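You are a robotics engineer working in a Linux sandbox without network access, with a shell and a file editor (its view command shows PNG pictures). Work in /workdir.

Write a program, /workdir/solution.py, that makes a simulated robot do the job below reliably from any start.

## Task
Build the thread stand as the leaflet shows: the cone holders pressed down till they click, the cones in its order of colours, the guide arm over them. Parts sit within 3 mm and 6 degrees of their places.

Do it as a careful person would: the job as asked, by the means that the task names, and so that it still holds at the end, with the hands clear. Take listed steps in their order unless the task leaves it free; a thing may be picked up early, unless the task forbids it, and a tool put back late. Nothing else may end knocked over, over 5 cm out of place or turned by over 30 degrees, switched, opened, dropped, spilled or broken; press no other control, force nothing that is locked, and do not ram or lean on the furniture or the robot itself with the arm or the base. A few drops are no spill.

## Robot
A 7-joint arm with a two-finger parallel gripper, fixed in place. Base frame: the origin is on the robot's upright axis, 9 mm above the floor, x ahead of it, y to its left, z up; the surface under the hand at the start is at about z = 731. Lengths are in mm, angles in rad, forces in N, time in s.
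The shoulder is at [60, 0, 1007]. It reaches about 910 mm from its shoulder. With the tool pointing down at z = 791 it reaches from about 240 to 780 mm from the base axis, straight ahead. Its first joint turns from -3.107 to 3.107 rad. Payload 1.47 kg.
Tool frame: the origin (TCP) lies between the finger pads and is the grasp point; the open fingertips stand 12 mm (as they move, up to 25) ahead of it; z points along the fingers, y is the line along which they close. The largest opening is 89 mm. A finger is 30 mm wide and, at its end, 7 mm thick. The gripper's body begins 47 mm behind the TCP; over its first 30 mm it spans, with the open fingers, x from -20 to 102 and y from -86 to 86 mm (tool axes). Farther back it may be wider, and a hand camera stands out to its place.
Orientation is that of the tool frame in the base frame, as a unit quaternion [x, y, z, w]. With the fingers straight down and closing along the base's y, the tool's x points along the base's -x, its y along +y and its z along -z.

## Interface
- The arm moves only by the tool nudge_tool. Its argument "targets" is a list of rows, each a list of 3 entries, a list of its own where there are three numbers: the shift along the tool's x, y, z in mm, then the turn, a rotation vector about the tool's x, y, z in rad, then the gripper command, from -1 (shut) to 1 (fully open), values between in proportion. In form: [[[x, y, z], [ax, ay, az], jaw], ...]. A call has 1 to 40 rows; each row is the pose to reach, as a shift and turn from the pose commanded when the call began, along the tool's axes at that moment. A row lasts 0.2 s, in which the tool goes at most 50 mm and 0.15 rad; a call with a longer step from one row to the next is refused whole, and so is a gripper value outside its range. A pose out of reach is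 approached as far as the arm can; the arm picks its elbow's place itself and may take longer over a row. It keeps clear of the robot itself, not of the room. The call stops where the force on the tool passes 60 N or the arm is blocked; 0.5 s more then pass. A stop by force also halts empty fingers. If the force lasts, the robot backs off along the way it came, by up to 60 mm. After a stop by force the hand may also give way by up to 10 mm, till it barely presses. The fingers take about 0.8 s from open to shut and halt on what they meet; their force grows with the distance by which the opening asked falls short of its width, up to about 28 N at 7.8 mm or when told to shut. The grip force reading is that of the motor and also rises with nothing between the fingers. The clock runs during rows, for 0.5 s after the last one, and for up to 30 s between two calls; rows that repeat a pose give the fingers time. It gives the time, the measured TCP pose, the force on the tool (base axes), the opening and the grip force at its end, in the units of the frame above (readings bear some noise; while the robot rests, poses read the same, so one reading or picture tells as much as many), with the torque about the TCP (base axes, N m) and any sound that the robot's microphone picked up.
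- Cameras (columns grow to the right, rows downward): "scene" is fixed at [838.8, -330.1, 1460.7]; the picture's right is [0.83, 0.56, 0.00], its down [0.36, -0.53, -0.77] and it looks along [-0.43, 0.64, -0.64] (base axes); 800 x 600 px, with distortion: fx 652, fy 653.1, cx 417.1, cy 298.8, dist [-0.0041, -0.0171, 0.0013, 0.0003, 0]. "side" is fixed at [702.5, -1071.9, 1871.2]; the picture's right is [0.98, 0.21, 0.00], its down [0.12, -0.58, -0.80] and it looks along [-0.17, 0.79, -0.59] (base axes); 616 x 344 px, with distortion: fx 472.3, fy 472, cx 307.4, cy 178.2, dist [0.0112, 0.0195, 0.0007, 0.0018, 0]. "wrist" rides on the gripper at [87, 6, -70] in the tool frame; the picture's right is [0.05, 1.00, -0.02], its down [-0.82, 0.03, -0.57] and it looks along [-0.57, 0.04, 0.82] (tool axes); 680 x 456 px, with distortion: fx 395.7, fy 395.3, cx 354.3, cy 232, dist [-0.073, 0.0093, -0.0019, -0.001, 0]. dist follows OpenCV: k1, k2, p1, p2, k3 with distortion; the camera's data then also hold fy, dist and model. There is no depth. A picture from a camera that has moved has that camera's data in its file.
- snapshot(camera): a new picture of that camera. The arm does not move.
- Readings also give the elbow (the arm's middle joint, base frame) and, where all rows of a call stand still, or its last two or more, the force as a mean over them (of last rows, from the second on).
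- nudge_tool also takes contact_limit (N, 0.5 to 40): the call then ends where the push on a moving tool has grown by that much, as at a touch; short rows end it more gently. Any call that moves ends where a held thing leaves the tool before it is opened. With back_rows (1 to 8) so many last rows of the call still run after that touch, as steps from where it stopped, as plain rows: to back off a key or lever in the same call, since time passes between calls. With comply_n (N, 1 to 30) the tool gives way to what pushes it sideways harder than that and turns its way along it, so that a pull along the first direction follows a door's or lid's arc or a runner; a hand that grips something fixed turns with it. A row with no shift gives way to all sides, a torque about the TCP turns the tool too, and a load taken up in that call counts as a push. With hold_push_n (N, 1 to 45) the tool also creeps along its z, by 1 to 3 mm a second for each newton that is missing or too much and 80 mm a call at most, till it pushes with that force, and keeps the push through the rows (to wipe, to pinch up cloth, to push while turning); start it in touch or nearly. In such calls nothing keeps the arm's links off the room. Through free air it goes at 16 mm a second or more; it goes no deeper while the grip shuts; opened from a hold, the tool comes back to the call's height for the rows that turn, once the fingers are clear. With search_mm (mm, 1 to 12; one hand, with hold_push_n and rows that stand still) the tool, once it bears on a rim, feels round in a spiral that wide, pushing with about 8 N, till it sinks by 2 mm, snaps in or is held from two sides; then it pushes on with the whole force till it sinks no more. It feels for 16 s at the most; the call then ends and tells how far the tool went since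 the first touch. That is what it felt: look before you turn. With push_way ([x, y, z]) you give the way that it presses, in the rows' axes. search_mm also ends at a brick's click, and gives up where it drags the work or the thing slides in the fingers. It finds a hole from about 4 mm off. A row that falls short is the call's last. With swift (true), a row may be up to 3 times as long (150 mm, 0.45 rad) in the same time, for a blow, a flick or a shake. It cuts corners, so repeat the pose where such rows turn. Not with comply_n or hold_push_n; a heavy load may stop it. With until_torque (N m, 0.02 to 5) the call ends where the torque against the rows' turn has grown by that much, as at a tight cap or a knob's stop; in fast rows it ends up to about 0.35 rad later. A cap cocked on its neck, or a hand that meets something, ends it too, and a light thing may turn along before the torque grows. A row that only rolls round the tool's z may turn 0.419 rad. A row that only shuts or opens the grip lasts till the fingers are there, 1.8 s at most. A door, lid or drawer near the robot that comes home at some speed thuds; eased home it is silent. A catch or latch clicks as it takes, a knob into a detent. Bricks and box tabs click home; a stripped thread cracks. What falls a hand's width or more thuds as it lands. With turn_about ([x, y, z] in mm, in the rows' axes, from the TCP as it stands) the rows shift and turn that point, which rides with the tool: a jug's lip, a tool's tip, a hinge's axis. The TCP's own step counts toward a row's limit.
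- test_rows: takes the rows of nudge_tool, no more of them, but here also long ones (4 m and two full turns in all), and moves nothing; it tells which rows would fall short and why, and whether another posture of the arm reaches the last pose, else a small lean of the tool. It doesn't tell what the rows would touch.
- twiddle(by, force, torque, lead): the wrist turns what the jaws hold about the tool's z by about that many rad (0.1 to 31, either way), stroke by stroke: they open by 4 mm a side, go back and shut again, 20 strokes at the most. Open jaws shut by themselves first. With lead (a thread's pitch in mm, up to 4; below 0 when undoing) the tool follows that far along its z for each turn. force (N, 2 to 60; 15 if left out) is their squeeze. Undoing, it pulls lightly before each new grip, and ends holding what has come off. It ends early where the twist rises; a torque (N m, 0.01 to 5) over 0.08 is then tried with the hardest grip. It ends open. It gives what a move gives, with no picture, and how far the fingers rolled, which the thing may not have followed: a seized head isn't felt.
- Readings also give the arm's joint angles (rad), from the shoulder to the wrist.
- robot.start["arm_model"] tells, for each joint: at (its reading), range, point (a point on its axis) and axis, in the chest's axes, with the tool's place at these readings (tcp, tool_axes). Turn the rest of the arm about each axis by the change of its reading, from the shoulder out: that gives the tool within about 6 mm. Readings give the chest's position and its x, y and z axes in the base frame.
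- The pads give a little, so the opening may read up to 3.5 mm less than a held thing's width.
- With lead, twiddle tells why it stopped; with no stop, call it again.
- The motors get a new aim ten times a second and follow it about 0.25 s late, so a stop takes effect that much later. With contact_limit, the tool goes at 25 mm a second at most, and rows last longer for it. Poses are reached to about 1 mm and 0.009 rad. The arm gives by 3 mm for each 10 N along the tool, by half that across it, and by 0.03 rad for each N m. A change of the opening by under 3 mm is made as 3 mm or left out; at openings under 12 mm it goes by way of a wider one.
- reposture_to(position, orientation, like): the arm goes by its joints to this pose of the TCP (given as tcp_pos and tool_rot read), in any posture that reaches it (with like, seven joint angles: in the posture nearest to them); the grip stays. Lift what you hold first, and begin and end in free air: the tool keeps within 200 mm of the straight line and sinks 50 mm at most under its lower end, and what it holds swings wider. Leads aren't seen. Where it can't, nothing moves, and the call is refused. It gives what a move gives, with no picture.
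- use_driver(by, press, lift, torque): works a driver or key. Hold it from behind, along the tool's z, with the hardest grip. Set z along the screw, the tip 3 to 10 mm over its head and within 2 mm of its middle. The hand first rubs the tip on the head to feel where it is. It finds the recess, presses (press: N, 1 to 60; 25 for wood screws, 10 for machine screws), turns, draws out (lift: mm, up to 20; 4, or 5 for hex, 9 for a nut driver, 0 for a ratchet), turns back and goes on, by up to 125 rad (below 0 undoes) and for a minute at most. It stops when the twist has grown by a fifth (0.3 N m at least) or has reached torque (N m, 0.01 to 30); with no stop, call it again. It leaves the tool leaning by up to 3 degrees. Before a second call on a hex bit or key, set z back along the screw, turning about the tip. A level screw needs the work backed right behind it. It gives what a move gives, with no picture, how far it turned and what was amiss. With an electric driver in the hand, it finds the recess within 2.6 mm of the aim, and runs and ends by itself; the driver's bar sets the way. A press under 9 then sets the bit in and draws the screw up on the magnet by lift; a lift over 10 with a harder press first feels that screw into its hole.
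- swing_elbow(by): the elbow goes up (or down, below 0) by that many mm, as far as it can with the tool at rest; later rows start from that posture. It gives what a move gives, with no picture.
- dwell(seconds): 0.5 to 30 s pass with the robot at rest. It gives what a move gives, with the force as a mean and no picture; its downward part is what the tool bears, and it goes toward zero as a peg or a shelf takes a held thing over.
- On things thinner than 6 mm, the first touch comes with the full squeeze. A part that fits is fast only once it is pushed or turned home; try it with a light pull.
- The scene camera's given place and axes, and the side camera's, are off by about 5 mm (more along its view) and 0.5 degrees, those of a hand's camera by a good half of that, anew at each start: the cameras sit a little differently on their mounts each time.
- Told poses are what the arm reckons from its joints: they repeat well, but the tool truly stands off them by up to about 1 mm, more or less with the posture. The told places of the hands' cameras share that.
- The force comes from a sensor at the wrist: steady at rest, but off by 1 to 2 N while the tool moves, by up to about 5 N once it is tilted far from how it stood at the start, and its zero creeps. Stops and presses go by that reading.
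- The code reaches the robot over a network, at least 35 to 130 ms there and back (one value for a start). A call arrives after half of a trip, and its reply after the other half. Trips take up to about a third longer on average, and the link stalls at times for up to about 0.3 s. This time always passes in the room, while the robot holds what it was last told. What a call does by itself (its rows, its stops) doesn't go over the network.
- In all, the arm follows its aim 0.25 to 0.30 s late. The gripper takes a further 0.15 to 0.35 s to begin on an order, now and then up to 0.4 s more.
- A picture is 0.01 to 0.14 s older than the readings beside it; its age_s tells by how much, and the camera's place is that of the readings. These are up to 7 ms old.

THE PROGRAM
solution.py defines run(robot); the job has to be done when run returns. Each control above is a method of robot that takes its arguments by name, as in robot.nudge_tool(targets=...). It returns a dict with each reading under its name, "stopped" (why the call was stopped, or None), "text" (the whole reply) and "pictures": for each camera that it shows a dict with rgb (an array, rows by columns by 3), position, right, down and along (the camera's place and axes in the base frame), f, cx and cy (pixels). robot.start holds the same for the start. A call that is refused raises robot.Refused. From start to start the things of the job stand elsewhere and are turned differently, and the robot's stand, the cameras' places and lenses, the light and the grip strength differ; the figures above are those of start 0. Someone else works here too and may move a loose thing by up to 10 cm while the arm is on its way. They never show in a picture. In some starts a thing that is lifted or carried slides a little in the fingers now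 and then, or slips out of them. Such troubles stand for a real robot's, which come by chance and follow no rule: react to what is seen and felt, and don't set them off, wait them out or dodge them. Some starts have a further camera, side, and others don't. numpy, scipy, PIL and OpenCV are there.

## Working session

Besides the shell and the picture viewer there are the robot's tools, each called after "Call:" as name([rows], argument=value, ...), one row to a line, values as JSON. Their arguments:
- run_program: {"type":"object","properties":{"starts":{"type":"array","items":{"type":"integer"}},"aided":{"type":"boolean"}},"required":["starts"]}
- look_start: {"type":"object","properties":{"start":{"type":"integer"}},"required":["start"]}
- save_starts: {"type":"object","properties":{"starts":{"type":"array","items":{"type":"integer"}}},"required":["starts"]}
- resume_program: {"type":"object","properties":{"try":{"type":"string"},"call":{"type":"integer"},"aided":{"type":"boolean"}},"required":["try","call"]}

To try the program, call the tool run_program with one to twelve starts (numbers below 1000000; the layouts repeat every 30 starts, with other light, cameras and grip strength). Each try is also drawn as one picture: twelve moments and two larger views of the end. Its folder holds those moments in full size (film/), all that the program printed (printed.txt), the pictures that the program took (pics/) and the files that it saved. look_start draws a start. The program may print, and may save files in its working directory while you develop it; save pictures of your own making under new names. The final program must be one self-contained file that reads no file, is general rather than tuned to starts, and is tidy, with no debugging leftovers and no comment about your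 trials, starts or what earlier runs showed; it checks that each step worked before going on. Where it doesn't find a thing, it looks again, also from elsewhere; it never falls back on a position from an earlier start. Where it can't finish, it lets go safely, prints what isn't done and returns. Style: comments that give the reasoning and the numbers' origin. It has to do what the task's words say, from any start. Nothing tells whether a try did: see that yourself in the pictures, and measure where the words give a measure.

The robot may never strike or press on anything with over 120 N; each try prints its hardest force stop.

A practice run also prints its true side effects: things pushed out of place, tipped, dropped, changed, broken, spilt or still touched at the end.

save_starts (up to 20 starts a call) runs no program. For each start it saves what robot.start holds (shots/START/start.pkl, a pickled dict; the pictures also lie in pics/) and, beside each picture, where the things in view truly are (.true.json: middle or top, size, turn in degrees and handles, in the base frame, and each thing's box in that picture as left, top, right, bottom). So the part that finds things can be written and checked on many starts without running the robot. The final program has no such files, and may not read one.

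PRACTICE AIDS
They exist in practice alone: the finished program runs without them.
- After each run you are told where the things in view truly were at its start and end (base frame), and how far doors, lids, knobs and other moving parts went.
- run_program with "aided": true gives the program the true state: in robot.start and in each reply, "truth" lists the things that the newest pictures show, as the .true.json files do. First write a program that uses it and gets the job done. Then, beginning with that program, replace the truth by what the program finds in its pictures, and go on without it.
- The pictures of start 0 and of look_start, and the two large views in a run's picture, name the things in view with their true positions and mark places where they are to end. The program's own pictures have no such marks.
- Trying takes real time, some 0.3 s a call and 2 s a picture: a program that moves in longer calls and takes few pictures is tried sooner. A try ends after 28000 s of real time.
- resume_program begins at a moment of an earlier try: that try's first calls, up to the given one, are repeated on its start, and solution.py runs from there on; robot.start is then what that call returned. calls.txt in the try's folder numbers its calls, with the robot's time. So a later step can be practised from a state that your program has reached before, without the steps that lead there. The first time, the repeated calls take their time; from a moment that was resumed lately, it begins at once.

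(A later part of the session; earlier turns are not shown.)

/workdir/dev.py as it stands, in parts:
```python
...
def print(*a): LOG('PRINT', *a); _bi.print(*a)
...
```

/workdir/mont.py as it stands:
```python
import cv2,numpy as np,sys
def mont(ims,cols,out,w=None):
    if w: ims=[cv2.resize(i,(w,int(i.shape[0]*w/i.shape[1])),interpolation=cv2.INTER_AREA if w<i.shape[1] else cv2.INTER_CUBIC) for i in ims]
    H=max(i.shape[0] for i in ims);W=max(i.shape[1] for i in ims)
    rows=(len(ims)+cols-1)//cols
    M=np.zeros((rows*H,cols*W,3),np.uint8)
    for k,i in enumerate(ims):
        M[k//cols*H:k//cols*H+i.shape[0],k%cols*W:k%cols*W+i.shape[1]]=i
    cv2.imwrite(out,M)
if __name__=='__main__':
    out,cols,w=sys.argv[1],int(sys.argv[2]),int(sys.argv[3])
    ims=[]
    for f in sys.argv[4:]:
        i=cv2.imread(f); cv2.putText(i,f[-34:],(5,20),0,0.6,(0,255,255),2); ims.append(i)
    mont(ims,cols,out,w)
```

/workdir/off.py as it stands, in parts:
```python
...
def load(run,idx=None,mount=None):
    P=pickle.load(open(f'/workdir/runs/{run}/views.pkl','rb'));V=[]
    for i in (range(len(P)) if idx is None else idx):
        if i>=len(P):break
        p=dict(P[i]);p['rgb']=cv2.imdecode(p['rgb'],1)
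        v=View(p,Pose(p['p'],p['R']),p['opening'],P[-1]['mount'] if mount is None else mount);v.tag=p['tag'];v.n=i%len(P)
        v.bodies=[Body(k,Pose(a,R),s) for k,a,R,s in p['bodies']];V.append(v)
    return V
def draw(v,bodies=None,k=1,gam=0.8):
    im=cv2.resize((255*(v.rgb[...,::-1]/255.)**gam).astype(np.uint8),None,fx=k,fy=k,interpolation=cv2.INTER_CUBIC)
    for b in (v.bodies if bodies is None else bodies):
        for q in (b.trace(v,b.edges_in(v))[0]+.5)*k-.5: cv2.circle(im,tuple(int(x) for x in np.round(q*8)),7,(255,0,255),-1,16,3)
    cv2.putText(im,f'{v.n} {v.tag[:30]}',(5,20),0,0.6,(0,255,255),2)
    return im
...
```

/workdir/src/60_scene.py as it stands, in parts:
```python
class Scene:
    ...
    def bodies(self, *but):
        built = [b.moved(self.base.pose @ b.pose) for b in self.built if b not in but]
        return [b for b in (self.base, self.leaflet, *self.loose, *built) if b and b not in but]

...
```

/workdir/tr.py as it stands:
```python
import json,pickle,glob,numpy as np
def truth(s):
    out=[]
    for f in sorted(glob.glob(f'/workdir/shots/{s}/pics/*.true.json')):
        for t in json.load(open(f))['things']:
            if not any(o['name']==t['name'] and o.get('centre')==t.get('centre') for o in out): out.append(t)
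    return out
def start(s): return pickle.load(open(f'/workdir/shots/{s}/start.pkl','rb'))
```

Call:
run_program(starts=[14,15,16,17,22,26,27,28,65,79,89,100])

```text
start 14: the program ran to its end; ended at 616 s after 290 calls; force stops 0; side effects: none; picture: runs/020_start14/film.png
truly, at the start (base frame, mm): spool dish middle [5.0, 585.0, 753.0], turned -32.0 degrees; spool cushion middle [-26.0, 644.0, 752.0], turned -102.0 degrees; gold topstitch cone middle [583.0, 146.0, 798.0], turned 46.0 degrees; spool dish middle [128.0, 622.0, 753.0], turned 12.0 degrees; spool cushion middle [256.0, 552.0, 752.0], turned 58.0 degrees; rust topstitch cone middle [563.0, 461.0, 798.0], turned 36.0 degrees; spool dish middle [100.0, 472.0, 753.0], turned 12.0 degrees; spool cushion middle [274.0, 361.0, 752.0], turned 90.0 degrees; navy topstitch cone middle [486.0, 529.0, 798.0], turned 144.0 degrees; square mast middle [645.0, 368.0, 873.0], turned 79.0 degrees; thread guide arm middle [213.0, 728.0, 762.0], turned -23.0 degrees; cone holder middle [619.0, 257.0, 767.0], turned -128.0 degrees; cone holder middle [449.0, 243.0, 767.0], turned 56.0 degrees; cone holder middle [642.0, 11.0, 767.0], turned 44.0 degrees; thread stand base middle [398.0, 423.0, 792.0], turned -58.0 degrees
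truly, at the end (base frame, mm): spool dish middle [380.0, 411.0, 766.0], turned 179.0 degrees; spool cushion middle [336.0, 483.0, 769.0], turned 102.0 degrees; gold topstitch cone middle [336.0, 483.0, 825.0], turned -28.0 degrees; spool dish middle [426.0, 341.0, 766.0], turned -114.0 degrees; spool cushion middle [425.0, 341.0, 769.0], turned -83.0 degrees; rust topstitch cone middle [380.0, 412.0, 825.0], turned -65.0 degrees; spool dish middle [336.0, 483.0, 766.0], turned -132.0 degrees; spool cushion middle [380.0, 411.0, 769.0], turned -35.0 degrees; navy topstitch cone middle [425.0, 342.0, 825.0], turned 35.0 degrees; square mast middle [428.0, 442.0, 878.0], turned 32.0 degrees; thread guide arm middle [402.0, 426.0, 985.0], turned -58.0 degrees; cone holder middle [335.0, 483.0, 795.0], turned 142.0 degrees; cone holder middle [425.0, 340.0, 794.0], turned -35.0 degrees; cone holder middle [380.0, 412.0, 794.0], turned -21.0 degrees; thread stand base middle [398.0, 423.0, 792.0], turned -58.0 degrees
dish: the picture no longer shows the dish where it was
The thread stand is built.

start 15: the program ran to its end; ended at 695 s after 411 calls; force stops 0; side effects: none; picture: runs/020_start15/film.png
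truly, at the start (base frame, mm): spool dish middle [378.0, 202.0, 740.0], turned 173.0 degrees; spool cushion middle [408.0, 412.0, 739.0], turned -138.0 degrees; gold topstitch cone middle [433.0, -215.0, 789.0], turned -11.0 degrees; spool dish middle [497.0, 228.0, 740.0], turned 2.0 degrees; spool cushion middle [643.0, 174.0, 739.0], turned -101.0 degrees; rust topstitch cone middle [520.0, -220.0, 789.0], turned -22.0 degrees; spool dish middle [353.0, 86.0, 740.0], turned -117.0 degrees; spool cushion middle [309.0, 394.0, 739.0], turned 110.0 degrees; navy topstitch cone middle [664.0, -93.0, 789.0], turned -51.0 degrees; square mast middle [617.0, -205.0, 870.0], turned -67.0 degrees; thread guide arm middle [579.0, 338.0, 750.0], turned -74.0 degrees; cone holder middle [399.0, -351.0, 756.0], turned -54.0 degrees; cone holder middle [391.0, -13.0, 756.0], turned 176.0 degrees; cone holder middle [724.0, -308.0, 756.0], turned 110.0 degrees; thread stand base middle [523.0, 18.0, 782.0], turned -82.0 degrees; mast rest middle [617.0, -205.0, 753.0], turned -69.0 degrees
truly, at the end (base frame, mm): spool dish middle [489.0, 108.0, 754.0], turned 61.0 degrees; spool cushion middle [489.0, 108.0, 758.0], turned 84.0 degrees; gold topstitch cone middle [489.0, 108.0, 818.0], turned -67.0 degrees; spool dish middle [502.0, 17.0, 754.0], turned -109.0 degrees; spool cushion middle [514.0, -75.0, 758.0], turned 143.0 degrees; rust topstitch cone middle [502.0, 17.0, 818.0], turned -79.0 degrees; spool dish middle [514.0, -75.0, 754.0], turned 108.0 degrees; spool cushion middle [502.0, 16.0, 758.0], turned -67.0 degrees; navy topstitch cone middle [664.0, -93.0, 789.0], turned -51.0 degrees; square mast middle [617.0, -205.0, 870.0], turned -67.0 degrees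; thread guide arm middle [579.0, 338.0, 750.0], turned -74.0 degrees; cone holder middle [489.0, 107.0, 785.0], turned -92.0 degrees; cone holder middle [514.0, -75.0, 784.0], turned 90.0 degrees; cone holder middle [501.0, 16.0, 785.0], turned -15.0 degrees; thread stand base middle [523.0, 19.0, 782.0], turned -82.0 degrees; thread stand leaflet middle [839.0, 75.0, 867.0], turned -87.0 degrees
cushion: it slipped out of the fingers
cone holder: it slipped out of the fingers
navy cone: the fingers closed to 0 mm, not on its 47 mm
navy cone: the fingers closed to 0 mm, not on its 47 mm
navy cone: the fingers closed to 0 mm, not on its 47 mm
navy cone: the fingers closed to 0 mm, not on its 47 mm
navy cone: the fingers closed to 0 mm, not on its 47 mm
navy cone: the fingers closed to 0 mm, not on its 47 mm
navy cone: the fingers closed to 0 mm, not on its 47 mm
navy cone: the fingers closed to 0 mm, not on its 47 mm
navy cone: the fingers closed to 0 mm, not on its 47 mm
navy cone: the fingers closed to 0 mm, not on its 47 mm
Stopped: the fingers closed to 0 mm, not on its 47 mm. Not mounted: navy cone, mast, guide arm.

start 16: the program ran to its end; ended at 634 s after 301 calls; force stops 0; side effects: none; picture: runs/020_start16/film.png
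truly, at the start (base frame, mm): spool dish middle [447.0, 554.0, 739.0], turned 52.0 degrees; spool cushion middle [206.0, 561.0, 738.0], turned 123.0 degrees; gold topstitch cone middle [561.0, 496.0, 785.0], turned 104.0 degrees; spool dish middle [18.0, 664.0, 739.0], turned 101.0 degrees; spool cushion middle [305.0, 335.0, 738.0], turned -58.0 degrees; rust topstitch cone middle [771.0, 110.0, 785.0], turned -90.0 degrees; spool dish middle [152.0, 479.0, 739.0], turned -118.0 degrees; spool cushion middle [208.0, 380.0, 738.0], turned -92.0 degrees; navy topstitch cone middle [690.0, 304.0, 785.0], turned -68.0 degrees; square mast middle [568.0, 279.0, 859.0], turned -127.0 degrees; thread guide arm middle [156.0, 717.0, 748.0], turned -11.0 degrees; cone holder middle [674.0, 235.0, 753.0], turned 37.0 degrees; cone holder middle [525.0, 130.0, 753.0], turned -147.0 degrees; cone holder middle [405.0, 163.0, 753.0], turned -96.0 degrees; mast rest middle [568.0, 279.0, 751.0], turned -42.0 degrees; thread stand base middle [388.0, 440.0, 778.0], turned -50.0 degrees
truly, at the end (base frame, mm): spool dish middle [425.0, 363.0, 752.0], turned 171.0 degrees; spool cushion middle [317.0, 494.0, 755.0], turned -36.0 degrees; gold topstitch cone middle [317.0, 493.0, 811.0], turned 5.0 degrees; spool dish middle [371.0, 427.0, 752.0], turned -29.0 degrees; spool cushion middle [425.0, 363.0, 755.0], turned 179.0 degrees; rust topstitch cone middle [372.0, 427.0, 811.0], turned -154.0 degrees; spool dish middle [317.0, 494.0, 752.0], turned 114.0 degrees; spool cushion middle [371.0, 427.0, 755.0], turned 143.0 degrees; navy topstitch cone middle [425.0, 362.0, 811.0], turned -156.0 degrees; square mast middle [415.0, 464.0, 865.0], turned 129.0 degrees; thread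 guide arm middle [393.0, 445.0, 972.0], turned -51.0 degrees; cone holder middle [425.0, 362.0, 781.0], turned 62.0 degrees; cone holder middle [371.0, 428.0, 781.0], turned 152.0 degrees; cone holder middle [317.0, 493.0, 781.0], turned -163.0 degrees; thread stand base middle [387.0, 441.0, 778.0], turned -50.0 degrees
rust cone: it slipped out of the fingers
The thread stand is built.

start 17: the program ran to its end; ended at 546 s after 266 calls; force stops 0; side effects: none; picture: runs/020_start17/film.png
truly, at the start (base frame, mm): spool dish middle [101.0, 485.0, 753.0], turned -143.0 degrees; spool cushion middle [111.0, 617.0, 753.0], turned 140.0 degrees; gold topstitch cone middle [380.0, 204.0, 801.0], turned 41.0 degrees; spool dish middle [284.0, 292.0, 753.0], turned -10.0 degrees; spool cushion middle [207.0, 554.0, 753.0], turned -132.0 degrees; rust topstitch cone middle [660.0, 143.0, 801.0], turned 171.0 degrees; spool dish middle [386.0, 604.0, 753.0], turned 4.0 degrees; spool cushion middle [126.0, 367.0, 753.0], turned 72.0 degrees; navy topstitch cone middle [625.0, 37.0, 801.0], turned -86.0 degrees; square mast middle [588.0, 320.0, 878.0], turned 50.0 degrees; thread guide arm middle [221.0, 710.0, 763.0], turned 125.0 degrees; cone holder middle [348.0, 275.0, 768.0], turned -55.0 degrees; cone holder middle [471.0, 140.0, 768.0], turned 68.0 degrees; cone holder middle [572.0, 128.0, 768.0], turned 40.0 degrees; thread stand base middle [402.0, 426.0, 794.0], turned -24.0 degrees; mast rest middle [588.0, 320.0, 765.0], turned -47.0 degrees
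truly, at the end (base frame, mm): spool dish middle [312.0, 442.0, 767.0], turned 100.0 degrees; spool cushion middle [393.0, 406.0, 770.0], turned 26.0 degrees; gold topstitch cone middle [313.0, 442.0, 828.0], turned -15.0 degrees; spool dish middle [474.0, 371.0, 767.0], turned -41.0 degrees; spool cushion middle [312.0, 441.0, 770.0], turned 125.0 degrees; rust topstitch cone middle [394.0, 407.0, 828.0], turned 139.0 degrees; spool dish middle [393.0, 406.0, 767.0], turned -80.0 degrees; spool cushion middle [474.0, 370.0, 770.0], turned -23.0 degrees; navy topstitch cone middle [474.0, 370.0, 828.0], turned -98.0 degrees; square mast middle [417.0, 460.0, 884.0], turned -24.0 degrees; thread guide arm middle [404.0, 430.0, 996.0], turned -24.0 degrees; cone holder middle [393.0, 406.0, 796.0], turned -152.0 degrees; cone holder middle [312.0, 442.0, 796.0], turned 29.0 degrees; cone holder middle [474.0, 370.0, 796.0], turned -30.0 degrees; thread stand base middle [402.0, 426.0, 794.0], turned -24.0 degrees; thread stand leaflet middle [525.0, 748.0, 880.0], turned -33.0 degrees
cushion: it slipped out of the fingers
The thread stand is built.

start 22: the program ran to its end; ended at 538 s after 263 calls; force stops 0; side effects: none; picture: runs/020_start22/film.png
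truly, at the start (base frame, mm): spool dish middle [394.0, 453.0, 751.0], turned 34.0 degrees; spool cushion middle [426.0, 169.0, 750.0], turned 76.0 degrees; gold topstitch cone middle [304.0, -356.0, 799.0], turned -154.0 degrees; spool dish middle [303.0, 107.0, 751.0], turned 68.0 degrees; spool cushion middle [322.0, -124.0, 750.0], turned 80.0 degrees; rust topstitch cone middle [544.0, -387.0, 799.0], turned -7.0 degrees; spool dish middle [531.0, 176.0, 751.0], turned -61.0 degrees; spool cushion middle [344.0, 200.0, 750.0], turned -44.0 degrees; navy topstitch cone middle [336.0, -226.0, 799.0], turned -166.0 degrees; square mast middle [454.0, -285.0, 877.0], turned 87.0 degrees; thread guide arm middle [659.0, 345.0, 761.0], turned 137.0 degrees; cone holder middle [606.0, -28.0, 766.0], turned 9.0 degrees; cone holder middle [589.0, -216.0, 766.0], turned -41.0 degrees; cone holder middle [481.0, -415.0, 766.0], turned 123.0 degrees; thread stand base middle [471.0, -38.0, 792.0], turned -84.0 degrees; mast rest middle [454.0, -285.0, 763.0], turned -93.0 degrees
truly, at the end (base frame, mm): spool dish middle [449.0, -40.0, 765.0], turned -102.0 degrees; spool cushion middle [439.0, 48.0, 768.0], turned -41.0 degrees; gold topstitch cone middle [440.0, 49.0, 827.0], turned 176.0 degrees; spool dish middle [459.0, -129.0, 765.0], turned -38.0 degrees; spool cushion middle [459.0, -130.0, 768.0], turned 34.0 degrees; rust topstitch cone middle [450.0, -41.0, 827.0], turned -52.0 degrees; spool dish middle [440.0, 49.0, 765.0], turned -162.0 degrees; spool cushion middle [449.0, -40.0, 768.0], turned -163.0 degrees; navy topstitch cone middle [459.0, -130.0, 827.0], turned 165.0 degrees; square mast middle [508.0, -33.0, 883.0], turned 6.0 degrees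; thread guide arm middle [476.0, -37.0, 996.0], turned -84.0 degrees; cone holder middle [439.0, 49.0, 794.0], turned 164.0 degrees; cone holder middle [449.0, -40.0, 794.0], turned 44.0 degrees; cone holder middle [459.0, -129.0, 794.0], turned 163.0 degrees; thread stand base middle [471.0, -38.0, 792.0], turned -84.0 degrees; thread stand leaflet middle [749.0, -59.0, 878.0], turned -97.0 degrees
The thread stand is built.

start 26: the program ran to its end; ended at 791 s after 502 calls; force stops 0; side effects: none; picture: runs/020_start26/film.png
truly, at the start (base frame, mm): spool dish middle [367.0, 200.0, 742.0], turned -129.0 degrees; spool cushion middle [405.0, 90.0, 742.0], turned -43.0 degrees; gold topstitch cone middle [628.0, -147.0, 791.0], turned 62.0 degrees; spool dish middle [319.0, 48.0, 742.0], turned 55.0 degrees; spool cushion middle [630.0, 46.0, 742.0], turned 93.0 degrees; rust topstitch cone middle [451.0, -386.0, 791.0], turned -144.0 degrees; spool dish middle [311.0, 263.0, 742.0], turned 124.0 degrees; spool cushion middle [333.0, -138.0, 742.0], turned 98.0 degrees; navy topstitch cone middle [405.0, -489.0, 791.0], turned 82.0 degrees; square mast middle [700.0, -260.0, 870.0], turned -12.0 degrees; thread guide arm middle [463.0, 328.0, 752.0], turned -119.0 degrees; cone holder middle [342.0, -307.0, 758.0], turned -166.0 degrees; cone holder middle [336.0, -406.0, 758.0], turned 82.0 degrees; cone holder middle [628.0, -416.0, 758.0], turned 128.0 degrees; thread stand base middle [486.0, -118.0, 784.0], turned -71.0 degrees
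truly, at the end (base frame, mm): spool dish middle [436.0, -43.0, 756.0], turned 67.0 degrees; spool cushion middle [451.0, 38.0, 742.0], turned -170.0 degrees; gold topstitch cone middle [628.0, -147.0, 791.0], turned 62.0 degrees; spool dish middle [495.0, -212.0, 756.0], turned -30.0 degrees; spool cushion middle [425.0, 3.0, 760.0], turned -115.0 degrees; rust topstitch cone middle [451.0, -386.0, 791.0], turned -144.0 degrees; spool dish middle [466.0, -127.0, 756.0], turned 0.0 degrees; spool cushion middle [393.0, 18.0, 742.0], turned 22.0 degrees; navy topstitch cone middle [405.0, -489.0, 791.0], turned 82.0 degrees; square mast middle [700.0, -260.0, 870.0], turned -12.0 degrees; thread guide arm middle [463.0, 328.0, 752.0], turned -119.0 degrees; cone holder middle [342.0, -307.0, 758.0], turned -166.0 degrees; cone holder middle [336.0, -406.0, 758.0], turned 82.0 degrees; cone holder middle [628.0, -416.0, 758.0], turned 128.0 degrees; thread stand base middle [486.0, -120.0, 784.0], turned -71.0 degrees
dish: the picture no longer shows the dish where it was
dish: the picture no longer shows the dish where it was
dish: the fingers closed to 52 mm, not on its 60 mm
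dish: the picture no longer shows the dish where it was
dish: the picture no longer shows the dish where it was
dish: the picture no longer shows the dish where it was
dish: the picture no longer shows the dish where it was
dish: the picture no longer shows the dish where it was
cushion: the picture doesn't show it in its place
cushion: the picture doesn't show it in its place
cushion: the picture no longer shows the cushion where it was
cushion: the picture doesn't show it in its place
cushion: the fingers met something on their way down
cushion: the fingers met something on their way down
cushion: the fingers met something on their way down
cushion: the picture no longer shows the cushion where it was
cushion: the fingers met something on their way down
cushion: there is no room for the hand
Stopped: there is no room for the hand. Not mounted: cushion, cushion, cushion, cone holder, cone holder, cone holder, gold cone, rust cone, navy cone, mast, guide arm.

start 27: the program ran to its end; ended at 569 s after 286 calls; force stops 0; side effects: none; picture: runs/020_start27/film.png
truly, at the start (base frame, mm): spool dish middle [365.0, 199.0, 738.0], turned -32.0 degrees; spool cushion middle [-38.0, 493.0, 737.0], turned -74.0 degrees; gold topstitch cone middle [424.0, 117.0, 784.0], turned 112.0 degrees; spool dish middle [64.0, 553.0, 738.0], turned -179.0 degrees; spool cushion middle [227.0, 372.0, 737.0], turned -92.0 degrees; rust topstitch cone middle [586.0, 115.0, 784.0], turned -89.0 degrees; spool dish middle [155.0, 312.0, 738.0], turned 151.0 degrees; spool cushion middle [-6.0, 654.0, 737.0], turned -117.0 degrees; navy topstitch cone middle [537.0, 22.0, 784.0], turned -154.0 degrees; square mast middle [601.0, 253.0, 858.0], turned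 -152.0 degrees; thread guide arm middle [240.0, 647.0, 747.0], turned 146.0 degrees; cone holder middle [396.0, 509.0, 753.0], turned 72.0 degrees; cone holder middle [621.0, 407.0, 753.0], turned -153.0 degrees; cone holder middle [487.0, 221.0, 753.0], turned -48.0 degrees; thread stand base middle [388.0, 385.0, 777.0], turned -39.0 degrees
truly, at the end (base frame, mm): spool dish middle [440.0, 317.0, 751.0], turned -59.0 degrees; spool cushion middle [375.0, 370.0, 754.0], turned 146.0 degrees; gold topstitch cone middle [309.0, 423.0, 810.0], turned 56.0 degrees; spool dish middle [308.0, 423.0, 751.0], turned 53.0 degrees; spool cushion middle [440.0, 317.0, 754.0], turned 133.0 degrees; rust topstitch cone middle [374.0, 369.0, 810.0], turned -140.0 degrees; spool dish middle [374.0, 369.0, 751.0], turned 40.0 degrees; spool cushion middle [309.0, 422.0, 754.0], turned 127.0 degrees; navy topstitch cone middle [441.0, 316.0, 810.0], turned 164.0 degrees; square mast middle [410.0, 413.0, 863.0], turned 141.0 degrees; thread guide arm middle [390.0, 390.0, 970.0], turned -39.0 degrees; cone holder middle [375.0, 369.0, 779.0], turned -23.0 degrees; cone holder middle [309.0, 422.0, 779.0], turned 132.0 degrees; cone holder middle [441.0, 316.0, 779.0], turned -129.0 degrees; thread stand base middle [388.0, 386.0, 777.0], turned -39.0 degrees; thread stand leaflet middle [497.0, 730.0, 865.0], turned -36.0 degrees
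cushion: the picture no longer shows the cushion where it was
The thread stand is built.

start 28: the program ran to its end; ended at 595 s after 292 calls; force stops 0; side effects: none; picture: runs/020_start28/film.png
truly, at the start (base frame, mm): spool dish middle [508.0, 425.0, 741.0], turned 156.0 degrees; spool cushion middle [208.0, 358.0, 740.0], turned 156.0 degrees; gold topstitch cone middle [768.0, 184.0, 786.0], turned 24.0 degrees; spool dish middle [0.0, 610.0, 741.0], turned 101.0 degrees; spool cushion middle [248.0, 487.0, 740.0], turned 84.0 degrees; rust topstitch cone middle [436.0, 131.0, 786.0], turned -97.0 degrees; spool dish middle [129.0, 725.0, 741.0], turned 41.0 degrees; spool cushion middle [54.0, 448.0, 740.0], turned 85.0 degrees; navy topstitch cone middle [241.0, 265.0, 786.0], turned 160.0 degrees; square mast middle [651.0, 205.0, 859.0], turned 20.0 degrees; thread guide arm middle [267.0, 575.0, 750.0], turned 125.0 degrees; cone holder middle [729.0, -61.0, 755.0], turned -75.0 degrees; cone holder middle [370.0, 128.0, 755.0], turned -162.0 degrees; cone holder middle [576.0, 19.0, 755.0], turned -37.0 degrees; thread stand base middle [425.0, 336.0, 779.0], turned -43.0 degrees; thread stand leaflet middle [614.0, 589.0, 868.0], turned -32.0 degrees
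truly, at the end (base frame, mm): spool dish middle [411.0, 322.0, 754.0], turned 78.0 degrees; spool cushion middle [471.0, 265.0, 757.0], turned 34.0 degrees; gold topstitch cone middle [350.0, 380.0, 812.0], turned -28.0 degrees; spool dish middle [350.0, 379.0, 754.0], turned -37.0 degrees; spool cushion middle [411.0, 322.0, 757.0], turned -37.0 degrees; rust topstitch cone middle [411.0, 322.0, 812.0], turned -160.0 degrees; spool dish middle [471.0, 264.0, 754.0], turned -86.0 degrees; spool cushion middle [350.0, 378.0, 757.0], turned -58.0 degrees; navy topstitch cone middle [471.0, 265.0, 812.0], turned 61.0 degrees; square mast middle [448.0, 362.0, 864.0], turned -43.0 degrees; thread guide arm middle [427.0, 340.0, 969.0], turned -43.0 degrees; cone holder middle [471.0, 264.0, 781.0], turned -156.0 degrees; cone holder middle [411.0, 321.0, 781.0], turned -7.0 degrees; cone holder middle [350.0, 379.0, 781.0], turned -82.0 degrees; thread stand base middle [425.0, 336.0, 779.0], turned -43.0 degrees; thread stand leaflet middle [614.0, 589.0, 868.0], turned -32.0 degrees
cone holder: it slipped out of the fingers
The thread stand is built.

start 65: the program ran to its end; ended at 555 s after 260 calls; force stops 0; side effects: none; picture: runs/020_start65/film.png
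truly, at the start (base frame, mm): spool dish middle [343.0, 76.0, 745.0], turned -10.0 degrees; spool cushion middle [344.0, 281.0, 745.0], turned 11.0 degrees; gold topstitch cone middle [439.0, -572.0, 792.0], turned 173.0 degrees; spool dish middle [534.0, 160.0, 745.0], turned -110.0 degrees; spool cushion middle [510.0, 430.0, 745.0], turned -53.0 degrees; rust topstitch cone middle [296.0, -572.0, 792.0], turned -8.0 degrees; spool dish middle [355.0, -62.0, 745.0], turned -95.0 degrees; spool cushion middle [432.0, 115.0, 745.0], turned -16.0 degrees; navy topstitch cone middle [632.0, -159.0, 792.0], turned 118.0 degrees; square mast middle [537.0, -344.0, 868.0], turned 108.0 degrees; thread guide arm middle [622.0, 170.0, 755.0], turned 83.0 degrees; cone holder middle [329.0, -324.0, 760.0], turned 12.0 degrees; cone holder middle [618.0, -419.0, 760.0], turned -58.0 degrees; cone holder middle [502.0, -432.0, 760.0], turned 123.0 degrees; thread stand base middle [519.0, -90.0, 785.0], turned -95.0 degrees; thread stand leaflet middle [846.0, -7.0, 873.0], turned -89.0 degrees
truly, at the end (base frame, mm): spool dish middle [490.0, -175.0, 759.0], turned -120.0 degrees; spool cushion middle [491.0, -176.0, 762.0], turned -119.0 degrees; gold topstitch cone middle [504.0, -3.0, 819.0], turned 133.0 degrees; spool dish middle [496.0, -89.0, 759.0], turned 137.0 degrees; spool cushion middle [505.0, -3.0, 762.0], turned 162.0 degrees; rust topstitch cone middle [496.0, -89.0, 819.0], turned -35.0 degrees; spool dish middle [504.0, -3.0, 759.0], turned -178.0 degrees; spool cushion middle [497.0, -89.0, 762.0], turned -127.0 degrees; navy topstitch cone middle [489.0, -176.0, 819.0], turned 39.0 degrees; square mast middle [554.0, -94.0, 874.0], turned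 85.0 degrees; thread guide arm middle [523.0, -92.0, 983.0], turned -95.0 degrees; cone holder middle [505.0, -3.0, 788.0], turned -29.0 degrees; cone holder middle [490.0, -175.0, 787.0], turned -26.0 degrees; cone holder middle [497.0, -89.0, 787.0], turned 72.0 degrees; thread stand base middle [518.0, -91.0, 785.0], turned -95.0 degrees; thread stand leaflet middle [846.0, -7.0, 873.0], turned -89.0 degrees
The thread stand is built.

start 79: the program ran to its end; ended at 563 s after 265 calls; force stops 0; side effects: none; picture: runs/020_start79/film.png
truly, at the start (base frame, mm): spool dish middle [744.0, 176.0, 743.0], turned 154.0 degrees; spool cushion middle [528.0, 449.0, 743.0], turned -158.0 degrees; gold topstitch cone middle [555.0, -350.0, 793.0], turned 67.0 degrees; spool dish middle [554.0, 293.0, 743.0], turned 5.0 degrees; spool cushion middle [442.0, 238.0, 743.0], turned 120.0 degrees; rust topstitch cone middle [782.0, -155.0, 793.0], turned 117.0 degrees; spool dish middle [453.0, 516.0, 743.0], turned -168.0 degrees; spool cushion middle [439.0, 121.0, 743.0], turned 28.0 degrees; navy topstitch cone middle [718.0, -9.0, 793.0], turned -152.0 degrees; square mast middle [654.0, -174.0, 875.0], turned -153.0 degrees; thread guide arm middle [709.0, 479.0, 753.0], turned -161.0 degrees; cone holder middle [746.0, -406.0, 759.0], turned -61.0 degrees; cone holder middle [433.0, -88.0, 759.0], turned -43.0 degrees; cone holder middle [776.0, -268.0, 759.0], turned -81.0 degrees; thread stand base middle [602.0, 69.0, 786.0], turned -93.0 degrees
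truly, at the end (base frame, mm): spool dish middle [574.0, -22.0, 758.0], turned 92.0 degrees; spool cushion middle [585.0, 163.0, 761.0], turned 48.0 degrees; gold topstitch cone middle [586.0, 164.0, 822.0], turned 9.0 degrees; spool dish middle [585.0, 163.0, 758.0], turned -120.0 degrees; spool cushion middle [574.0, -22.0, 761.0], turned 0.0 degrees; rust topstitch cone middle [580.0, 72.0, 822.0], turned 80.0 degrees; spool dish middle [579.0, 71.0, 758.0], turned 51.0 degrees; spool cushion middle [580.0, 71.0, 761.0], turned -82.0 degrees; navy topstitch cone middle [574.0, -21.0, 822.0], turned 116.0 degrees; square mast middle [640.0, 67.0, 881.0], turned 87.0 degrees; thread guide arm middle [607.0, 69.0, 997.0], turned -93.0 degrees; cone holder middle [579.0, 71.0, 789.0], turned -123.0 degrees; cone holder middle [585.0, 163.0, 788.0], turned -123.0 degrees; cone holder middle [573.0, -22.0, 788.0], turned 161.0 degrees; thread stand base middle [602.0, 69.0, 786.0], turned -93.0 degrees; thread stand leaflet middle [925.0, 159.0, 870.0], turned -80.0 degrees
The thread stand is built.

start 89: the program ran to its end; ended at 939 s after 579 calls; force stops 0; side effects: none; picture: runs/020_start89/film.png
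truly, at the start (base frame, mm): spool dish middle [202.0, 397.0, 741.0], turned -70.0 degrees; spool cushion middle [245.0, 532.0, 740.0], turned 109.0 degrees; gold topstitch cone middle [795.0, 295.0, 790.0], turned 61.0 degrees; spool dish middle [370.0, 218.0, 741.0], turned -114.0 degrees; spool cushion middle [85.0, 479.0, 740.0], turned -155.0 degrees; rust topstitch cone middle [544.0, 113.0, 790.0], turned -3.0 degrees; spool dish middle [150.0, 605.0, 741.0], turned 126.0 degrees; spool cushion middle [-20.0, 567.0, 740.0], turned -19.0 degrees; navy topstitch cone middle [457.0, 110.0, 790.0], turned -113.0 degrees; square mast middle [670.0, 358.0, 871.0], turned -39.0 degrees; thread guide arm middle [193.0, 707.0, 751.0], turned -49.0 degrees; cone holder middle [316.0, 310.0, 757.0], turned 30.0 degrees; cone holder middle [542.0, 210.0, 757.0], turned 155.0 degrees; cone holder middle [781.0, 127.0, 757.0], turned 151.0 degrees; thread stand base middle [419.0, 377.0, 783.0], turned -48.0 degrees; mast rest middle [678.0, 337.0, 754.0], turned -53.0 degrees
truly, at the end (base frame, mm): spool dish middle [341.0, 431.0, 755.0], turned 170.0 degrees; spool cushion middle [463.0, 293.0, 759.0], turned 8.0 degrees; gold topstitch cone middle [341.0, 429.0, 819.0], turned -6.0 degrees; spool dish middle [463.0, 294.0, 755.0], turned 132.0 degrees; spool cushion middle [402.0, 362.0, 759.0], turned 71.0 degrees; rust topstitch cone middle [400.0, 360.0, 819.0], turned -62.0 degrees; spool dish middle [402.0, 362.0, 755.0], turned 26.0 degrees; spool cushion middle [342.0, 430.0, 759.0], turned -155.0 degrees; navy topstitch cone middle [463.0, 293.0, 819.0], turned -178.0 degrees; square mast middle [451.0, 406.0, 877.0], turned -138.0 degrees; thread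 guide arm middle [430.0, 381.0, 795.0], turned -47.0 degrees; cone holder middle [402.0, 362.0, 785.0], turned -25.0 degrees; cone holder middle [341.0, 431.0, 785.0], turned 38.0 degrees; cone holder middle [463.0, 293.0, 785.0], turned 93.0 degrees
guide arm: the picture doesn't show it in its place
guide arm: no picture shows it
guide arm: no picture shows it
guide arm: no picture shows it
guide arm: no picture shows it
guide arm: no picture shows it
guide arm: no picture shows it
guide arm: no picture shows it
guide arm: no picture shows it
guide arm: no picture shows it
Stopped: no picture shows it. Not mounted: guide arm.

start 100: the program ran to its end; ended at 614 s after 301 calls; force stops 0; side effects: none; picture: runs/020_start100/film.png
truly, at the start (base frame, mm): spool dish middle [432.0, 614.0, 736.0], turned -154.0 degrees; spool cushion middle [283.0, 361.0, 735.0], turned -16.0 degrees; gold topstitch cone middle [174.0, 427.0, 786.0], turned 74.0 degrees; spool dish middle [16.0, 694.0, 736.0], turned 41.0 degrees; spool cushion middle [556.0, 522.0, 735.0], turned -21.0 degrees; rust topstitch cone middle [680.0, 125.0, 786.0], turned -160.0 degrees; spool dish middle [138.0, 539.0, 736.0], turned 169.0 degrees; spool cushion middle [-49.0, 613.0, 735.0], turned -121.0 degrees; navy topstitch cone middle [440.0, 203.0, 786.0], turned 72.0 degrees; square mast middle [699.0, 447.0, 867.0], turned 121.0 degrees; thread guide arm middle [161.0, 755.0, 746.0], turned 23.0 degrees; cone holder middle [525.0, 95.0, 752.0], turned 173.0 degrees; cone holder middle [532.0, 225.0, 752.0], turned 162.0 degrees; cone holder middle [367.0, 318.0, 752.0], turned 168.0 degrees; thread stand base middle [392.0, 462.0, 779.0], turned -34.0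 degrees
truly, at the end (base frame, mm): spool dish middle [455.0, 393.0, 750.0], turned 128.0 degrees; spool cushion middle [379.0, 445.0, 754.0], turned -140.0 degrees; gold topstitch cone middle [303.0, 497.0, 815.0], turned -35.0 degrees; spool dish middle [380.0, 445.0, 750.0], turned -116.0 degrees; spool cushion middle [455.0, 393.0, 754.0], turned -63.0 degrees; rust topstitch cone middle [379.0, 445.0, 815.0], turned 157.0 degrees; spool dish middle [303.0, 498.0, 750.0], turned 53.0 degrees; spool cushion middle [302.0, 497.0, 754.0], turned 107.0 degrees; navy topstitch cone middle [454.0, 392.0, 815.0], turned 10.0 degrees; square mast middle [414.0, 495.0, 874.0], turned 55.0 degrees; thread guide arm middle [395.0, 468.0, 990.0], turned -35.0 degrees; cone holder middle [302.0, 498.0, 781.0], turned 97.0 degrees; cone holder middle [455.0, 392.0, 781.0], turned -12.0 degrees; cone holder middle [379.0, 445.0, 781.0], turned 119.0 degrees; thread stand base middle [392.0, 463.0, 779.0], turned -35.0 degrees; thread stand leaflet middle [525.0, 764.0, 863.0], turned -43.0 degrees
cone holder: it slipped out of the fingers
guide arm: it slipped out of the fingers
The thread stand is built.
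```

```bash
cd /workdir && cat > lg.sh <<'E'
# lg.sh run pattern nlines
grep -n "" runs/$1/log.txt | sed -n "/$2/,\$p" | grep -v "ROUTE\|raise_elbow\|repose<\| miss " | sed 's/  */ /g; s/ q3 [-0-9.]*//; s/<[a-z_<]* \[/ [/' | cut -c1-${4:-150} | head -$3
E
sh lg.sh 020_start15 "===== navy" 14; sh lg.sh 020_start89 "MAST first" 42
```

```text
486:===== navy 1
488: 499.6 glide [613.3 -50. 919.4] F [-0.1 -0.3 0.4] op 88.8 0.0 {'out of reach, approached as far as the arm can': 'row 10 (row 10: joint 6 at its e
491: VIEW 68 pick<mount
492:SIGHT navy [663.51 -92.89 735.01] [-1. -0.32 0. ] yaw 0.0 tilt 0.0 sup 0.785 col 0.373
493: share navy [0.37306327]
494:GRASP navy [610.6 -0.15 821.46 0. 0. -0. ] 0.0
496: 502.3 glide [616.1 -52.4 917.3] F [-0.1 -0.2 0.1] op 64.8 0.1 {'out of reach, approached as far as the arm can': 'row 2 (row 2: joint 6 at its en
499: 504.6 lower [620.4 -57.6 904.8] F [-0.1 -0.3 0.2] op 64.8 0.1 {'out of reach, approached as far as the arm can': 'row 4 (row 4: joint 6 at its en
501: VIEW 69 pick<mount
502:SIGHT navy [663.75 -92.73 735.01] [0.24 0.16 0. ] yaw 0.0 tilt 0.0 sup 0.82 col 0.393
503: 506.7 grip [620.4 -57.7 904.7] F [-0.1 -0.3 0.2] op 0.0 20.3 
504:GRIP 47.237 0.0 20.3
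505:PRINT navy cone: the fingers closed to 0 mm, not on its 47 mm
506: 508.7 grip [620.4 -57.7 904.7] F [-0.1 -0.3 0.1] op 58.8 0.1 
475:MAST first [ 0.02 59.39 254.27] 0.796
476:===== guide 0
478: 511.1 glide [210.9 722. 901.2] F [-0.5 -0.6 -0.1] op 88.5 0.1 
480: VIEW 67 pick<mount
481:SIGHT guide [217. 727.03 736.07] [0.73 2.27 0. ] yaw -48.838 tilt 0.0 sup 0.91 col 0.784
482:GRASP guide [740.2 1.36 773.44 -0.27 0.36 0.64] 4.022
484: 513.4 glide [213.6 723.4 811.1] F [-0.3 -0.6 -0.2] op 41.7 0.0 
485: 515.5 lower [214.4 724.1 773.3] F [-0.1 -0.8 -0.3] op 41.7 0.0 
486: VIEW 68 pick<mount
487:SIGHT guide [217.28 727.64 736.07] [0.27 0.61 0. ] yaw -48.727 tilt 0.0 sup 0.738 col 0.853
488: 517.5 grip [213.5 724.3 773.4] F [-0.6 -0.9 0.4] op 24.4 27.0 
489:GRIP 23.928 24.4 27.0
491: 525.1 glide [ 445.6 398.1 1063. ] F [-0.3 -0.8 -0.7] op 24.4 27.1 
492: VIEW 69 line_up<thread<insert<mount
493:HELD [-29.94 -0. 36.86] [-9.06 -0. 10.13] [ -0.04 -20.35 0.06] 0.805
494:BASE [0.14 0.58 0. ] 0.004 0.669
495:MAST top [ 0.08 59.11 254.27] 0.503
497: 528.4 glide [ 444.8 398.6 1073. ] F [-0.4 -1. -0.6] op 24.4 26.7 
498: VIEW 70 line_up<thread<insert<mount
499:HELD [-32.54 0.1 32.77] [-1.58 -0.11 -0.7 ] [-0.04 -9.23 0.05] 0.884
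500:BASE [-1.02 0.76 0. ] -0.365 0.74
501:MAST top [ 0.08 59.11 254.27] 0.0
503: 530.6 glide [ 442.6 397.5 1070.7] F [-0.6 -1. -1. ] op 24.4 27.0 
504: VIEW 71 line_up<thread<insert<mount
505:HELD [-32.48 0.2 32.71] [-0. -0.09 -0.08] [ 0.05 -0.06 -0.03] 0.875
506:BASE [-0.02 0.01 0. ] 0.428 0.594
507:MAST top [ 0.08 59.11 254.27] 0.0
508: 532.8 glide [ 441.5 398. 1053.9] F [-0.7 -1. -0.9] op 24.4 27.2 
509: 536.1 lower [ 441.6 398.9 1043.9] F [-1.6 -2.1 0.7] op 24.4 27.0 stopped in row 11: the force on the tool changed by 
510:RIM -4.89 [0. 0. 0.]
511: 537.7 glide [ 441.9 397.8 1058.6] F [-0.7 -1.2 -0.7] op 24.4 26.6 
513: 540.0 glide [ 442. 398.1 1070.5] F [-0.4 -1. -0.6] op 24.4 26.9 
514: VIEW 72 line_up<thread<insert<mount
515:HELD [-32.42 0.23 32.7 ] [ 0.01 -0.03 -0.06] [-0.1 0.05 0.07] 0.874
516:BASE [ 0.22 -0. 0. ] 0.032 0.568
517:MAST top [ 0.08 59.11 254.27] 0.0
518: 542.2 glide [ 443.8 400. 1053.9] F [-0.5 -1.1 -0.8] op 24.4 27.4 
519: 545.1 lower [ 444.4 400.2 1044.9] F [-2. -2.1 1.9] op 24.4 26.8 stopped in row 11: the force on the tool changed by 
520:RIM -3.839 [2.5 0. 0. ]
521: 546.7 glide [ 444.2 400.3 1059.9] F [-0.6 -0.9 -0.9] op 24.4 26.9 
523: 548.9 glide [ 442.3 397.7 1070.8] F [-0.7 -1.2 -0.7] op 24.4 27.2 
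524: VIEW 73 line_up<thread<insert<mount
```

```bash
cd /workdir && sh lg.sh 020_start89 "VIEW 73" 22 130; sed -n 466,491p runs/020_start15/log.txt | cut -c1-330 | grep -v "^HELD\|^BASE\|^PLACED"| sed 's/  */ /g'; grep -c "out of reach" runs/020_*/log.txt | tr '\n' ' '; grep -h "out of reach" runs/020_*/log.txt runs/018_*/log.txt | grep -v raise_elbow | grep -o "(row.*" | sed 's/row [0-9]*//' | cut -c1-100 | sort | uniq -c
```

```text
524: VIEW 73 line_up<thread<insert<mount
525:HELD [-32.35 0.18 32.63] [-0.02 0.05 -0.1 ] [-0.04 -0. 0.01] 0.878
526:BASE [ 0.14 -0.2 0. ] 0.035 0.597
527:MAST top [ 0.08 59.11 254.27] 0.0
528: 551.2 glide [ 440.6 396. 1053.8] F [-0.6 -1.2 -0.7] op 24.4 27.2 
529: 554.0 lower [ 440.8 397. 1042.4] F [-1.6 -2.3 6.1] op 24.4 27.2 
531: 555.0 lower [ 441.4 397.8 1042. ] F [-4.8 -4.8 18.7] op 24.4 27.2 
533: 557.3 lower [ 441.5 398.9 1041.5] F [-5. -5.3 4.5] op 24.4 27.2 stopped in row 9: the force on the tool changed by a
534:OVER SEAT [ 0.84 2.64 18.1 ] 0
535: 559.4 grip [ 441.3 399. 1041.5] F [-0.4 -1.2 -0.2] op 36.1 0.1 {'heard': 'thud'} 
536: 561.1 glide [ 442.4 399.1 1065.4] F [-0.8 -1. -0.2] op 36.1 0.0 
538: VIEW 74 is_seated<mount
539:BASE [-0.43 -0.68 0. ] -0.609 0.654
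540:MAST top [ 0.08 59.11 254.27] 0.0
541:PLACED guide [ 6.55 -2.53 24.99] 1.072 0.334 0.219
542:PRINT guide arm: the picture doesn't show it in its place
543: 562.7 grip [ 442.4 399.1 1065.4] F [-0.5 -1.1 -0.2] op 36.1 0.1 
544: 564.5 glide [ 441.8 398.9 1106. ] F [-0.7 -1.2 -0.2] op 36.1 0.1 
545: VIEW 75 is_seated<recover<mount
546:BASE [-0.17 0.23 0. ] 0.032 0.669
547:MAST top [ 0.08 59.11 254.27] 0.0
548:PLACED guide [ 2.17 3.43 24.94] 1.44 0.396 0.339
 VIEW 65 pick<mount
SIGHT rust [ 520.26 -220.52 735.01] [ 0.33 -0.13 0. ] yaw 0.0 tilt 0.0 sup 0.681 col 0.992
 475.0 grip<shut_on<pick<mount [ 520.4 -220.1 820.8] F [-0.2 -0.4 0.2] op 48.4 28.0 q3 0.8 
GRIP 47.219 48.4 28.0
ROUTE 160 34.787
 481.3 glide<travel<line_up<thread<in [501.6 16.7 938.1] F [-0.2 -0.2 0.1] op 48.4 27.6 q3 0.7 
 482.5 raise_elbow<travel<line_up<thr [501.7 16.8 938.5] F [ 0. -0.2 -0.2] op 48.4 27.4 q3 0.4 {'out of reach, approached as far as the arm can': 'row 1'} 
 VIEW 66 line_up<thread<insert<mount
 484.7 glide<thread<insert<mount [500.7 16.3 921.3] F [ 0.1 -0.1 0. ] op 48.4 27.9 q3 0.5 
 487.3 lower<thread<insert<mount [501.4 16.5 905.9] F [-0.1 -0.3 0. ] op 48.4 27.6 q3 0.5 
 489.9 lower<insert<mount [501.6 16. 856.8] F [-0.1 -0.2 0.1] op 48.4 28.2 q3 0.5 
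 493.0 lower<insert<mount [501.9 15.8 849.6] F [-0.4 -0.3 0.4] op 48.4 27.8 q3 0.5 stopped in row 13: the force on the tool changed by 
OVER SEAT [ 0.84 -0.37 0.39] 0
 494.6 grip<let_go<insert<mount [501.9 15.8 849.6] F [-0.2 -0.2 0.3] op 59.6 0.2 q3 0.5 
 496.6 glide<let_go<insert<mount [501.5 16.3 928. ] F [-0.2 -0.3 0. ] op 59.6 0.0 q3 0.6 
 VIEW 67 is_seated<mount
===== navy 1
ROUTE 135.0 22.718
 499.6 glide<travel<pick<mount [613.3 -50. 919.4] F [-0.1 -0.3 0.4] op 88.8 0.0 q3 0.7 {'out of reach, approached as far as the arm can': 'row 10 (row 10: joint 6 at its end (1 is at the shoulder); short by 4.0 mm and 0.017 rad)'} 
 miss [-51.2 42.57 4.77]
 500.6 raise_elbow<travel<pick<mount [613.4 -50. 919.5] F [-0.1 -0.4 0.3] op 88.8 0.0 q3 0.7 {'out of reach, approached as far as the arm can': 'row 1'} 
 VIEW 68 pick<mount
runs/020_start100/log.txt:10 runs/020_start14/log.txt:4 runs/020_start15/log.txt:96 runs/020_start16/log.txt:7 runs/020_start17/log.txt:3 runs/020_start22/log.txt:8 runs/020_start26/log.txt:27 runs/020_start27/log.txt:13 runs/020_start28/log.txt:12 runs/020_start65/log.txt:5 runs/020_start79/log.txt:3 runs/020_start89/log.txt:25       1 (: joint 6 at its end (1 is at the shoulder); short by 10.0 mm and 0.052 rad)'} 
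      1 (: joint 6 at its end (1 is at the shoulder); short by 13.0 mm and 0.0 rad)'} 
      1 (: joint 6 at its end (1 is at the shoulder); short by 15.0 mm and 0.0 rad)'} 
      2 (: joint 6 at its end (1 is at the shoulder); short by 22.0 mm and 0.052 rad)'} 
      1 (: joint 6 at its end (1 is at the shoulder); short by 23.0 mm and 0.017 rad)'} 
      2 (: joint 6 at its end (1 is at the shoulder); short by 24.0 mm and 0.0 rad)'} 
      2 (: joint 6 at its end (1 is at the shoulder); short by 25.0 mm and 0.0 rad)'} 
      2 (: joint 6 at its end (1 is at the shoulder); short by 25.0 mm and 0.052 rad)'} 
      2 (: joint 6 at its end (1 is at the shoulder); short by 27.0 mm and 0.07 rad)'} 
      1 (: joint 6 at its end (1 is at the shoulder); short by 4.0 mm and 0.017 rad)'} 
      6 (: joint 6 at its end (1 is at the shoulder); short by 5.0 mm and 0.017 rad)'} 
      4 (: joint 6 at its end (1 is at the shoulder); short by 6.0 mm and 0.017 rad)'} 
      3 (: joint 6 at its end (1 is at the shoulder); short by 7.0 mm and 0.017 rad)'} 
      3 (: joint 6 at its end (1 is at the shoulder); short by 8.0 mm and 0.0 rad)'} 
      2 (: joint 6 at its end (1 is at the shoulder); short by 8.0 mm and 0.017 rad)'} 
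      1 (: the arm is stretched; short by 20.0 mm and 0.052 rad)'} 
      1 (: the arm is stretched; short by 22.0 mm and 0.052 rad)'} 
      1 (: the arm is stretched; short by 23.0 mm and 0.052 rad)'} 
      2 (: the arm is stretched; short by 23.0 mm and 0.07 rad)'} 
      1 (: the arm is stretched; short by 24.0 mm and 0.07 rad)'} 
      1 (: the arm is stretched; short by 6.0 mm and 0.017 rad)'} 
      1 (: the arm is stretched; short by 8.0 mm and 0.017 rad)'} 
      1 (: the arm is stretched; short by 9.0 mm and 0.0 rad)'} 
      3 (: the arm would meet the robot's body; short by 11.0 mm and 0.017 rad)"} 
      5 (: the arm would meet the robot's body; short by 12.0 mm and 0.017 rad)"} 
      4 (: the arm would meet the robot's body; short by 37.0 mm and 0.087 rad)"} 
      1 (: the arm would meet the robot's body; short by 38.0 mm and 0.105 rad)"} 
      3 (: the arm would meet the robot's body; short by 39.0 mm and 0.105 rad)"} 
```

```bash
cd /workdir && python3 - <<'E'
from off import *
m=start(15)['arm_model'];print(m['range'])
E
grep -n "q3\|=====" runs/020_start15/log.txt | sed -n '150,290p' | awk '/=====/{printf "\n%s %s: ",$2,$3;next}{for(i=1;i<=NF;i++)if($i=="q3")printf "%s%s ",substr($3,1,2),$(i+1)}'; echo; grep -l "robot's body\|stretched" runs/020_*/log.txt runs/018*/log.txt; grep -m3 -n "robot's body" runs/020_start26/log.txt | cut -c1-120;  grep -n "GRASP" runs/020_start15/log.txt | sed -n 10,14p; grep -n " 4[0-9][0-9]\.[0-9] s" runs/020_start15/calls.txt | tail -3
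```

```text
[[-3.05433, 3.05433], [-2.02458, 2.05949], [-3.05433, 3.05433], [-0.05236, 3.15905], [-3.05433, 3.05433], [-1.65806, 3.10669], [-3.05433, 3.05433]]
ra-0.7 lo-0.7 gr-0.7 gl-1.0 ra-0.4 gl-0.3 gl-0.2 lo-0.2 lo-0.2 pr-0.2 pr-0.2 gr-0.2 gl-0.2 gl0.8 ra0.8 gr0.8 lo1.0 pr1.0 pr1.0 gl1.0 gr1.0 
gold -1: gl1.0 ra0.6 gl0.7 ra0.5 lo0.8 gr0.8 gl0.9 ra0.7 gl0.6 lo0.6 lo0.6 lo0.6 gr0.6 gl0.7 
rust 0: gl0.8 ra0.6 gl0.7 ra0.5 lo0.8 gr0.8 gl0.7 ra0.4 gl0.5 lo0.5 lo0.5 lo0.5 gr0.5 gl0.6 
navy 1: gl0.7 ra0.7 gl0.8 ra0.8 lo0.8 gr0.8 gr0.8 gl0.9 gl0.9 ra0.9 gl1.2 ra1.0 gl0.9 ra0.9 gl0.9 ra0.9 lo1.2 gr1.2 gr1.2 gl1.4 gl1.6 ra0.5 gl1.0 ra0.8 gl0.8 ra0.8 gl1.0 ra1.1 lo1.3 gr1.3 gr1.3 gl1.3 gl1.6 ra0.7 gl1.0 ra0.9 gl0.8 ra0.8 gl0.9 ra0.9 lo1.1 gr1.1 gr1.1 gl1.2 gl1.3 ra0.8 gl1.0 ra0.9 gl0.8 ra0.8 gl1.3 ra1.3 lo1.3 gr1.3 gr1.3 gl1.3 gl1.6 ra0.9 gl1.0 ra0.9 gl1.2 ra1.2 gl1.3 ra1.3 lo1.3 gr1.3 gr1.3 gl1.3 gl1.3 ra0.5 gl1.0 ra1.0 gl0.9 ra0.9 gl1.3 ra1.3 lo1.4 gr1.4 gr1.4 gl1.4 gl1.6 ra0.9 gl1.0 ra0.9 gl1.0 ra1.0 gl1.1 ra1.1 lo1.1 
runs/020_start15/log.txt
runs/020_start89/log.txt
runs/018_start5/log.txt
340:GRASP holder [730.56  -0.44 778.1    0.13   0.07  -1.05] 2.211
374:GRASP holder [373.72  -0.2  771.32   0.36   0.42   2.44] 4.712
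429:GRASP gold [430.63  -0.52 821.46   0.     0.    -0.  ] 0.0
461:GRASP rust [509.96  -0.45 821.46   0.     0.    -0.  ] 0.0
494:GRASP navy [610.6   -0.15 821.46   0.     0.    -0.  ] 0.0
255:255 496.6 s nudge_tool
256:256 496.6 s snapshot
257:257 499.6 s nudge_tool
```

```bash
cd /workdir && ls runs/020_start15/film | tr '\n' ' '; python3 - <<'E'
import glob,cv2
from mont import mont
F=sorted(glob.glob('runs/020_start15/film/*'))
mont([cv2.imread(f) for f in F[6:10]],4,'/workdir/v/a.png',450)
E
```

```text
00_0s.png 01_30s.png 02_71s.png 03_99s.png 04_129s.png 05_170s.png 06_227s.png 07_286s.png 08_355s.png 09_444s.png 10_576s.png 11_695s.png 
```

View /workdir/v/a.png

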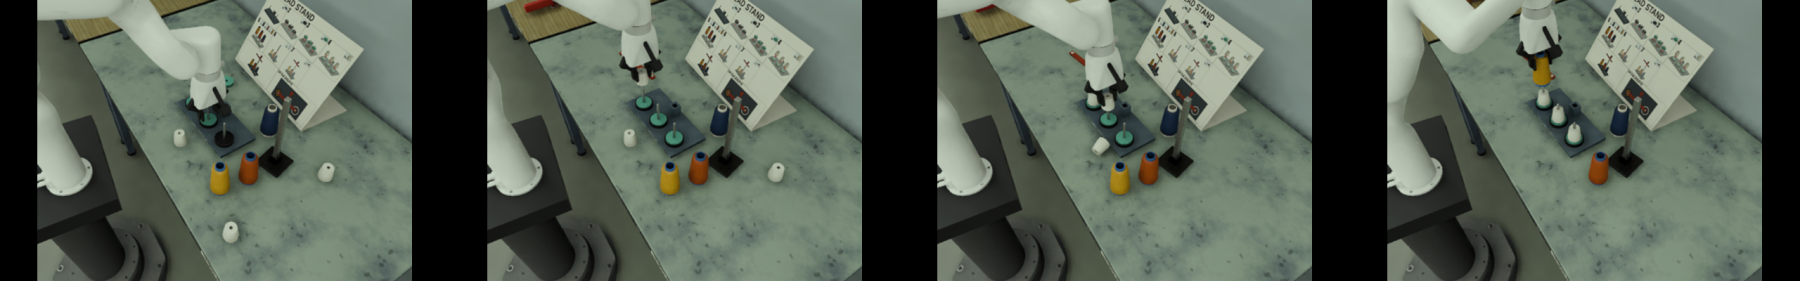

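```bash
cd /workdir && cat > t5.py <<'E'
from off import *
V=load('020_start89',[68,69,71])
ims=[draw(v,v.bodies[:1],2)[400:,300:1100] for v in V]
import re
n=[int(l.split()[0]) for l in open('runs/020_start89/calls.txt') if l.split()[1] in ('555.0',)][0]
F=sorted(glob.glob('runs/020_start89/pics/*scene.png'));print(n,len(F),F[-3:])
mont(ims,3,'/workdir/v/a.png',600)
E
python3 t5.py; ls runs/020_start89/film
```

```text
275 1 ['runs/020_start89/pics/000_scene.png']
00_0s.png
01_46s.png
02_73s.png
03_117s.png
04_172s.png
05_219s.png
06_305s.png
07_386s.png
08_545s.png
09_753s.png
10_839s.png
11_939s.png
```

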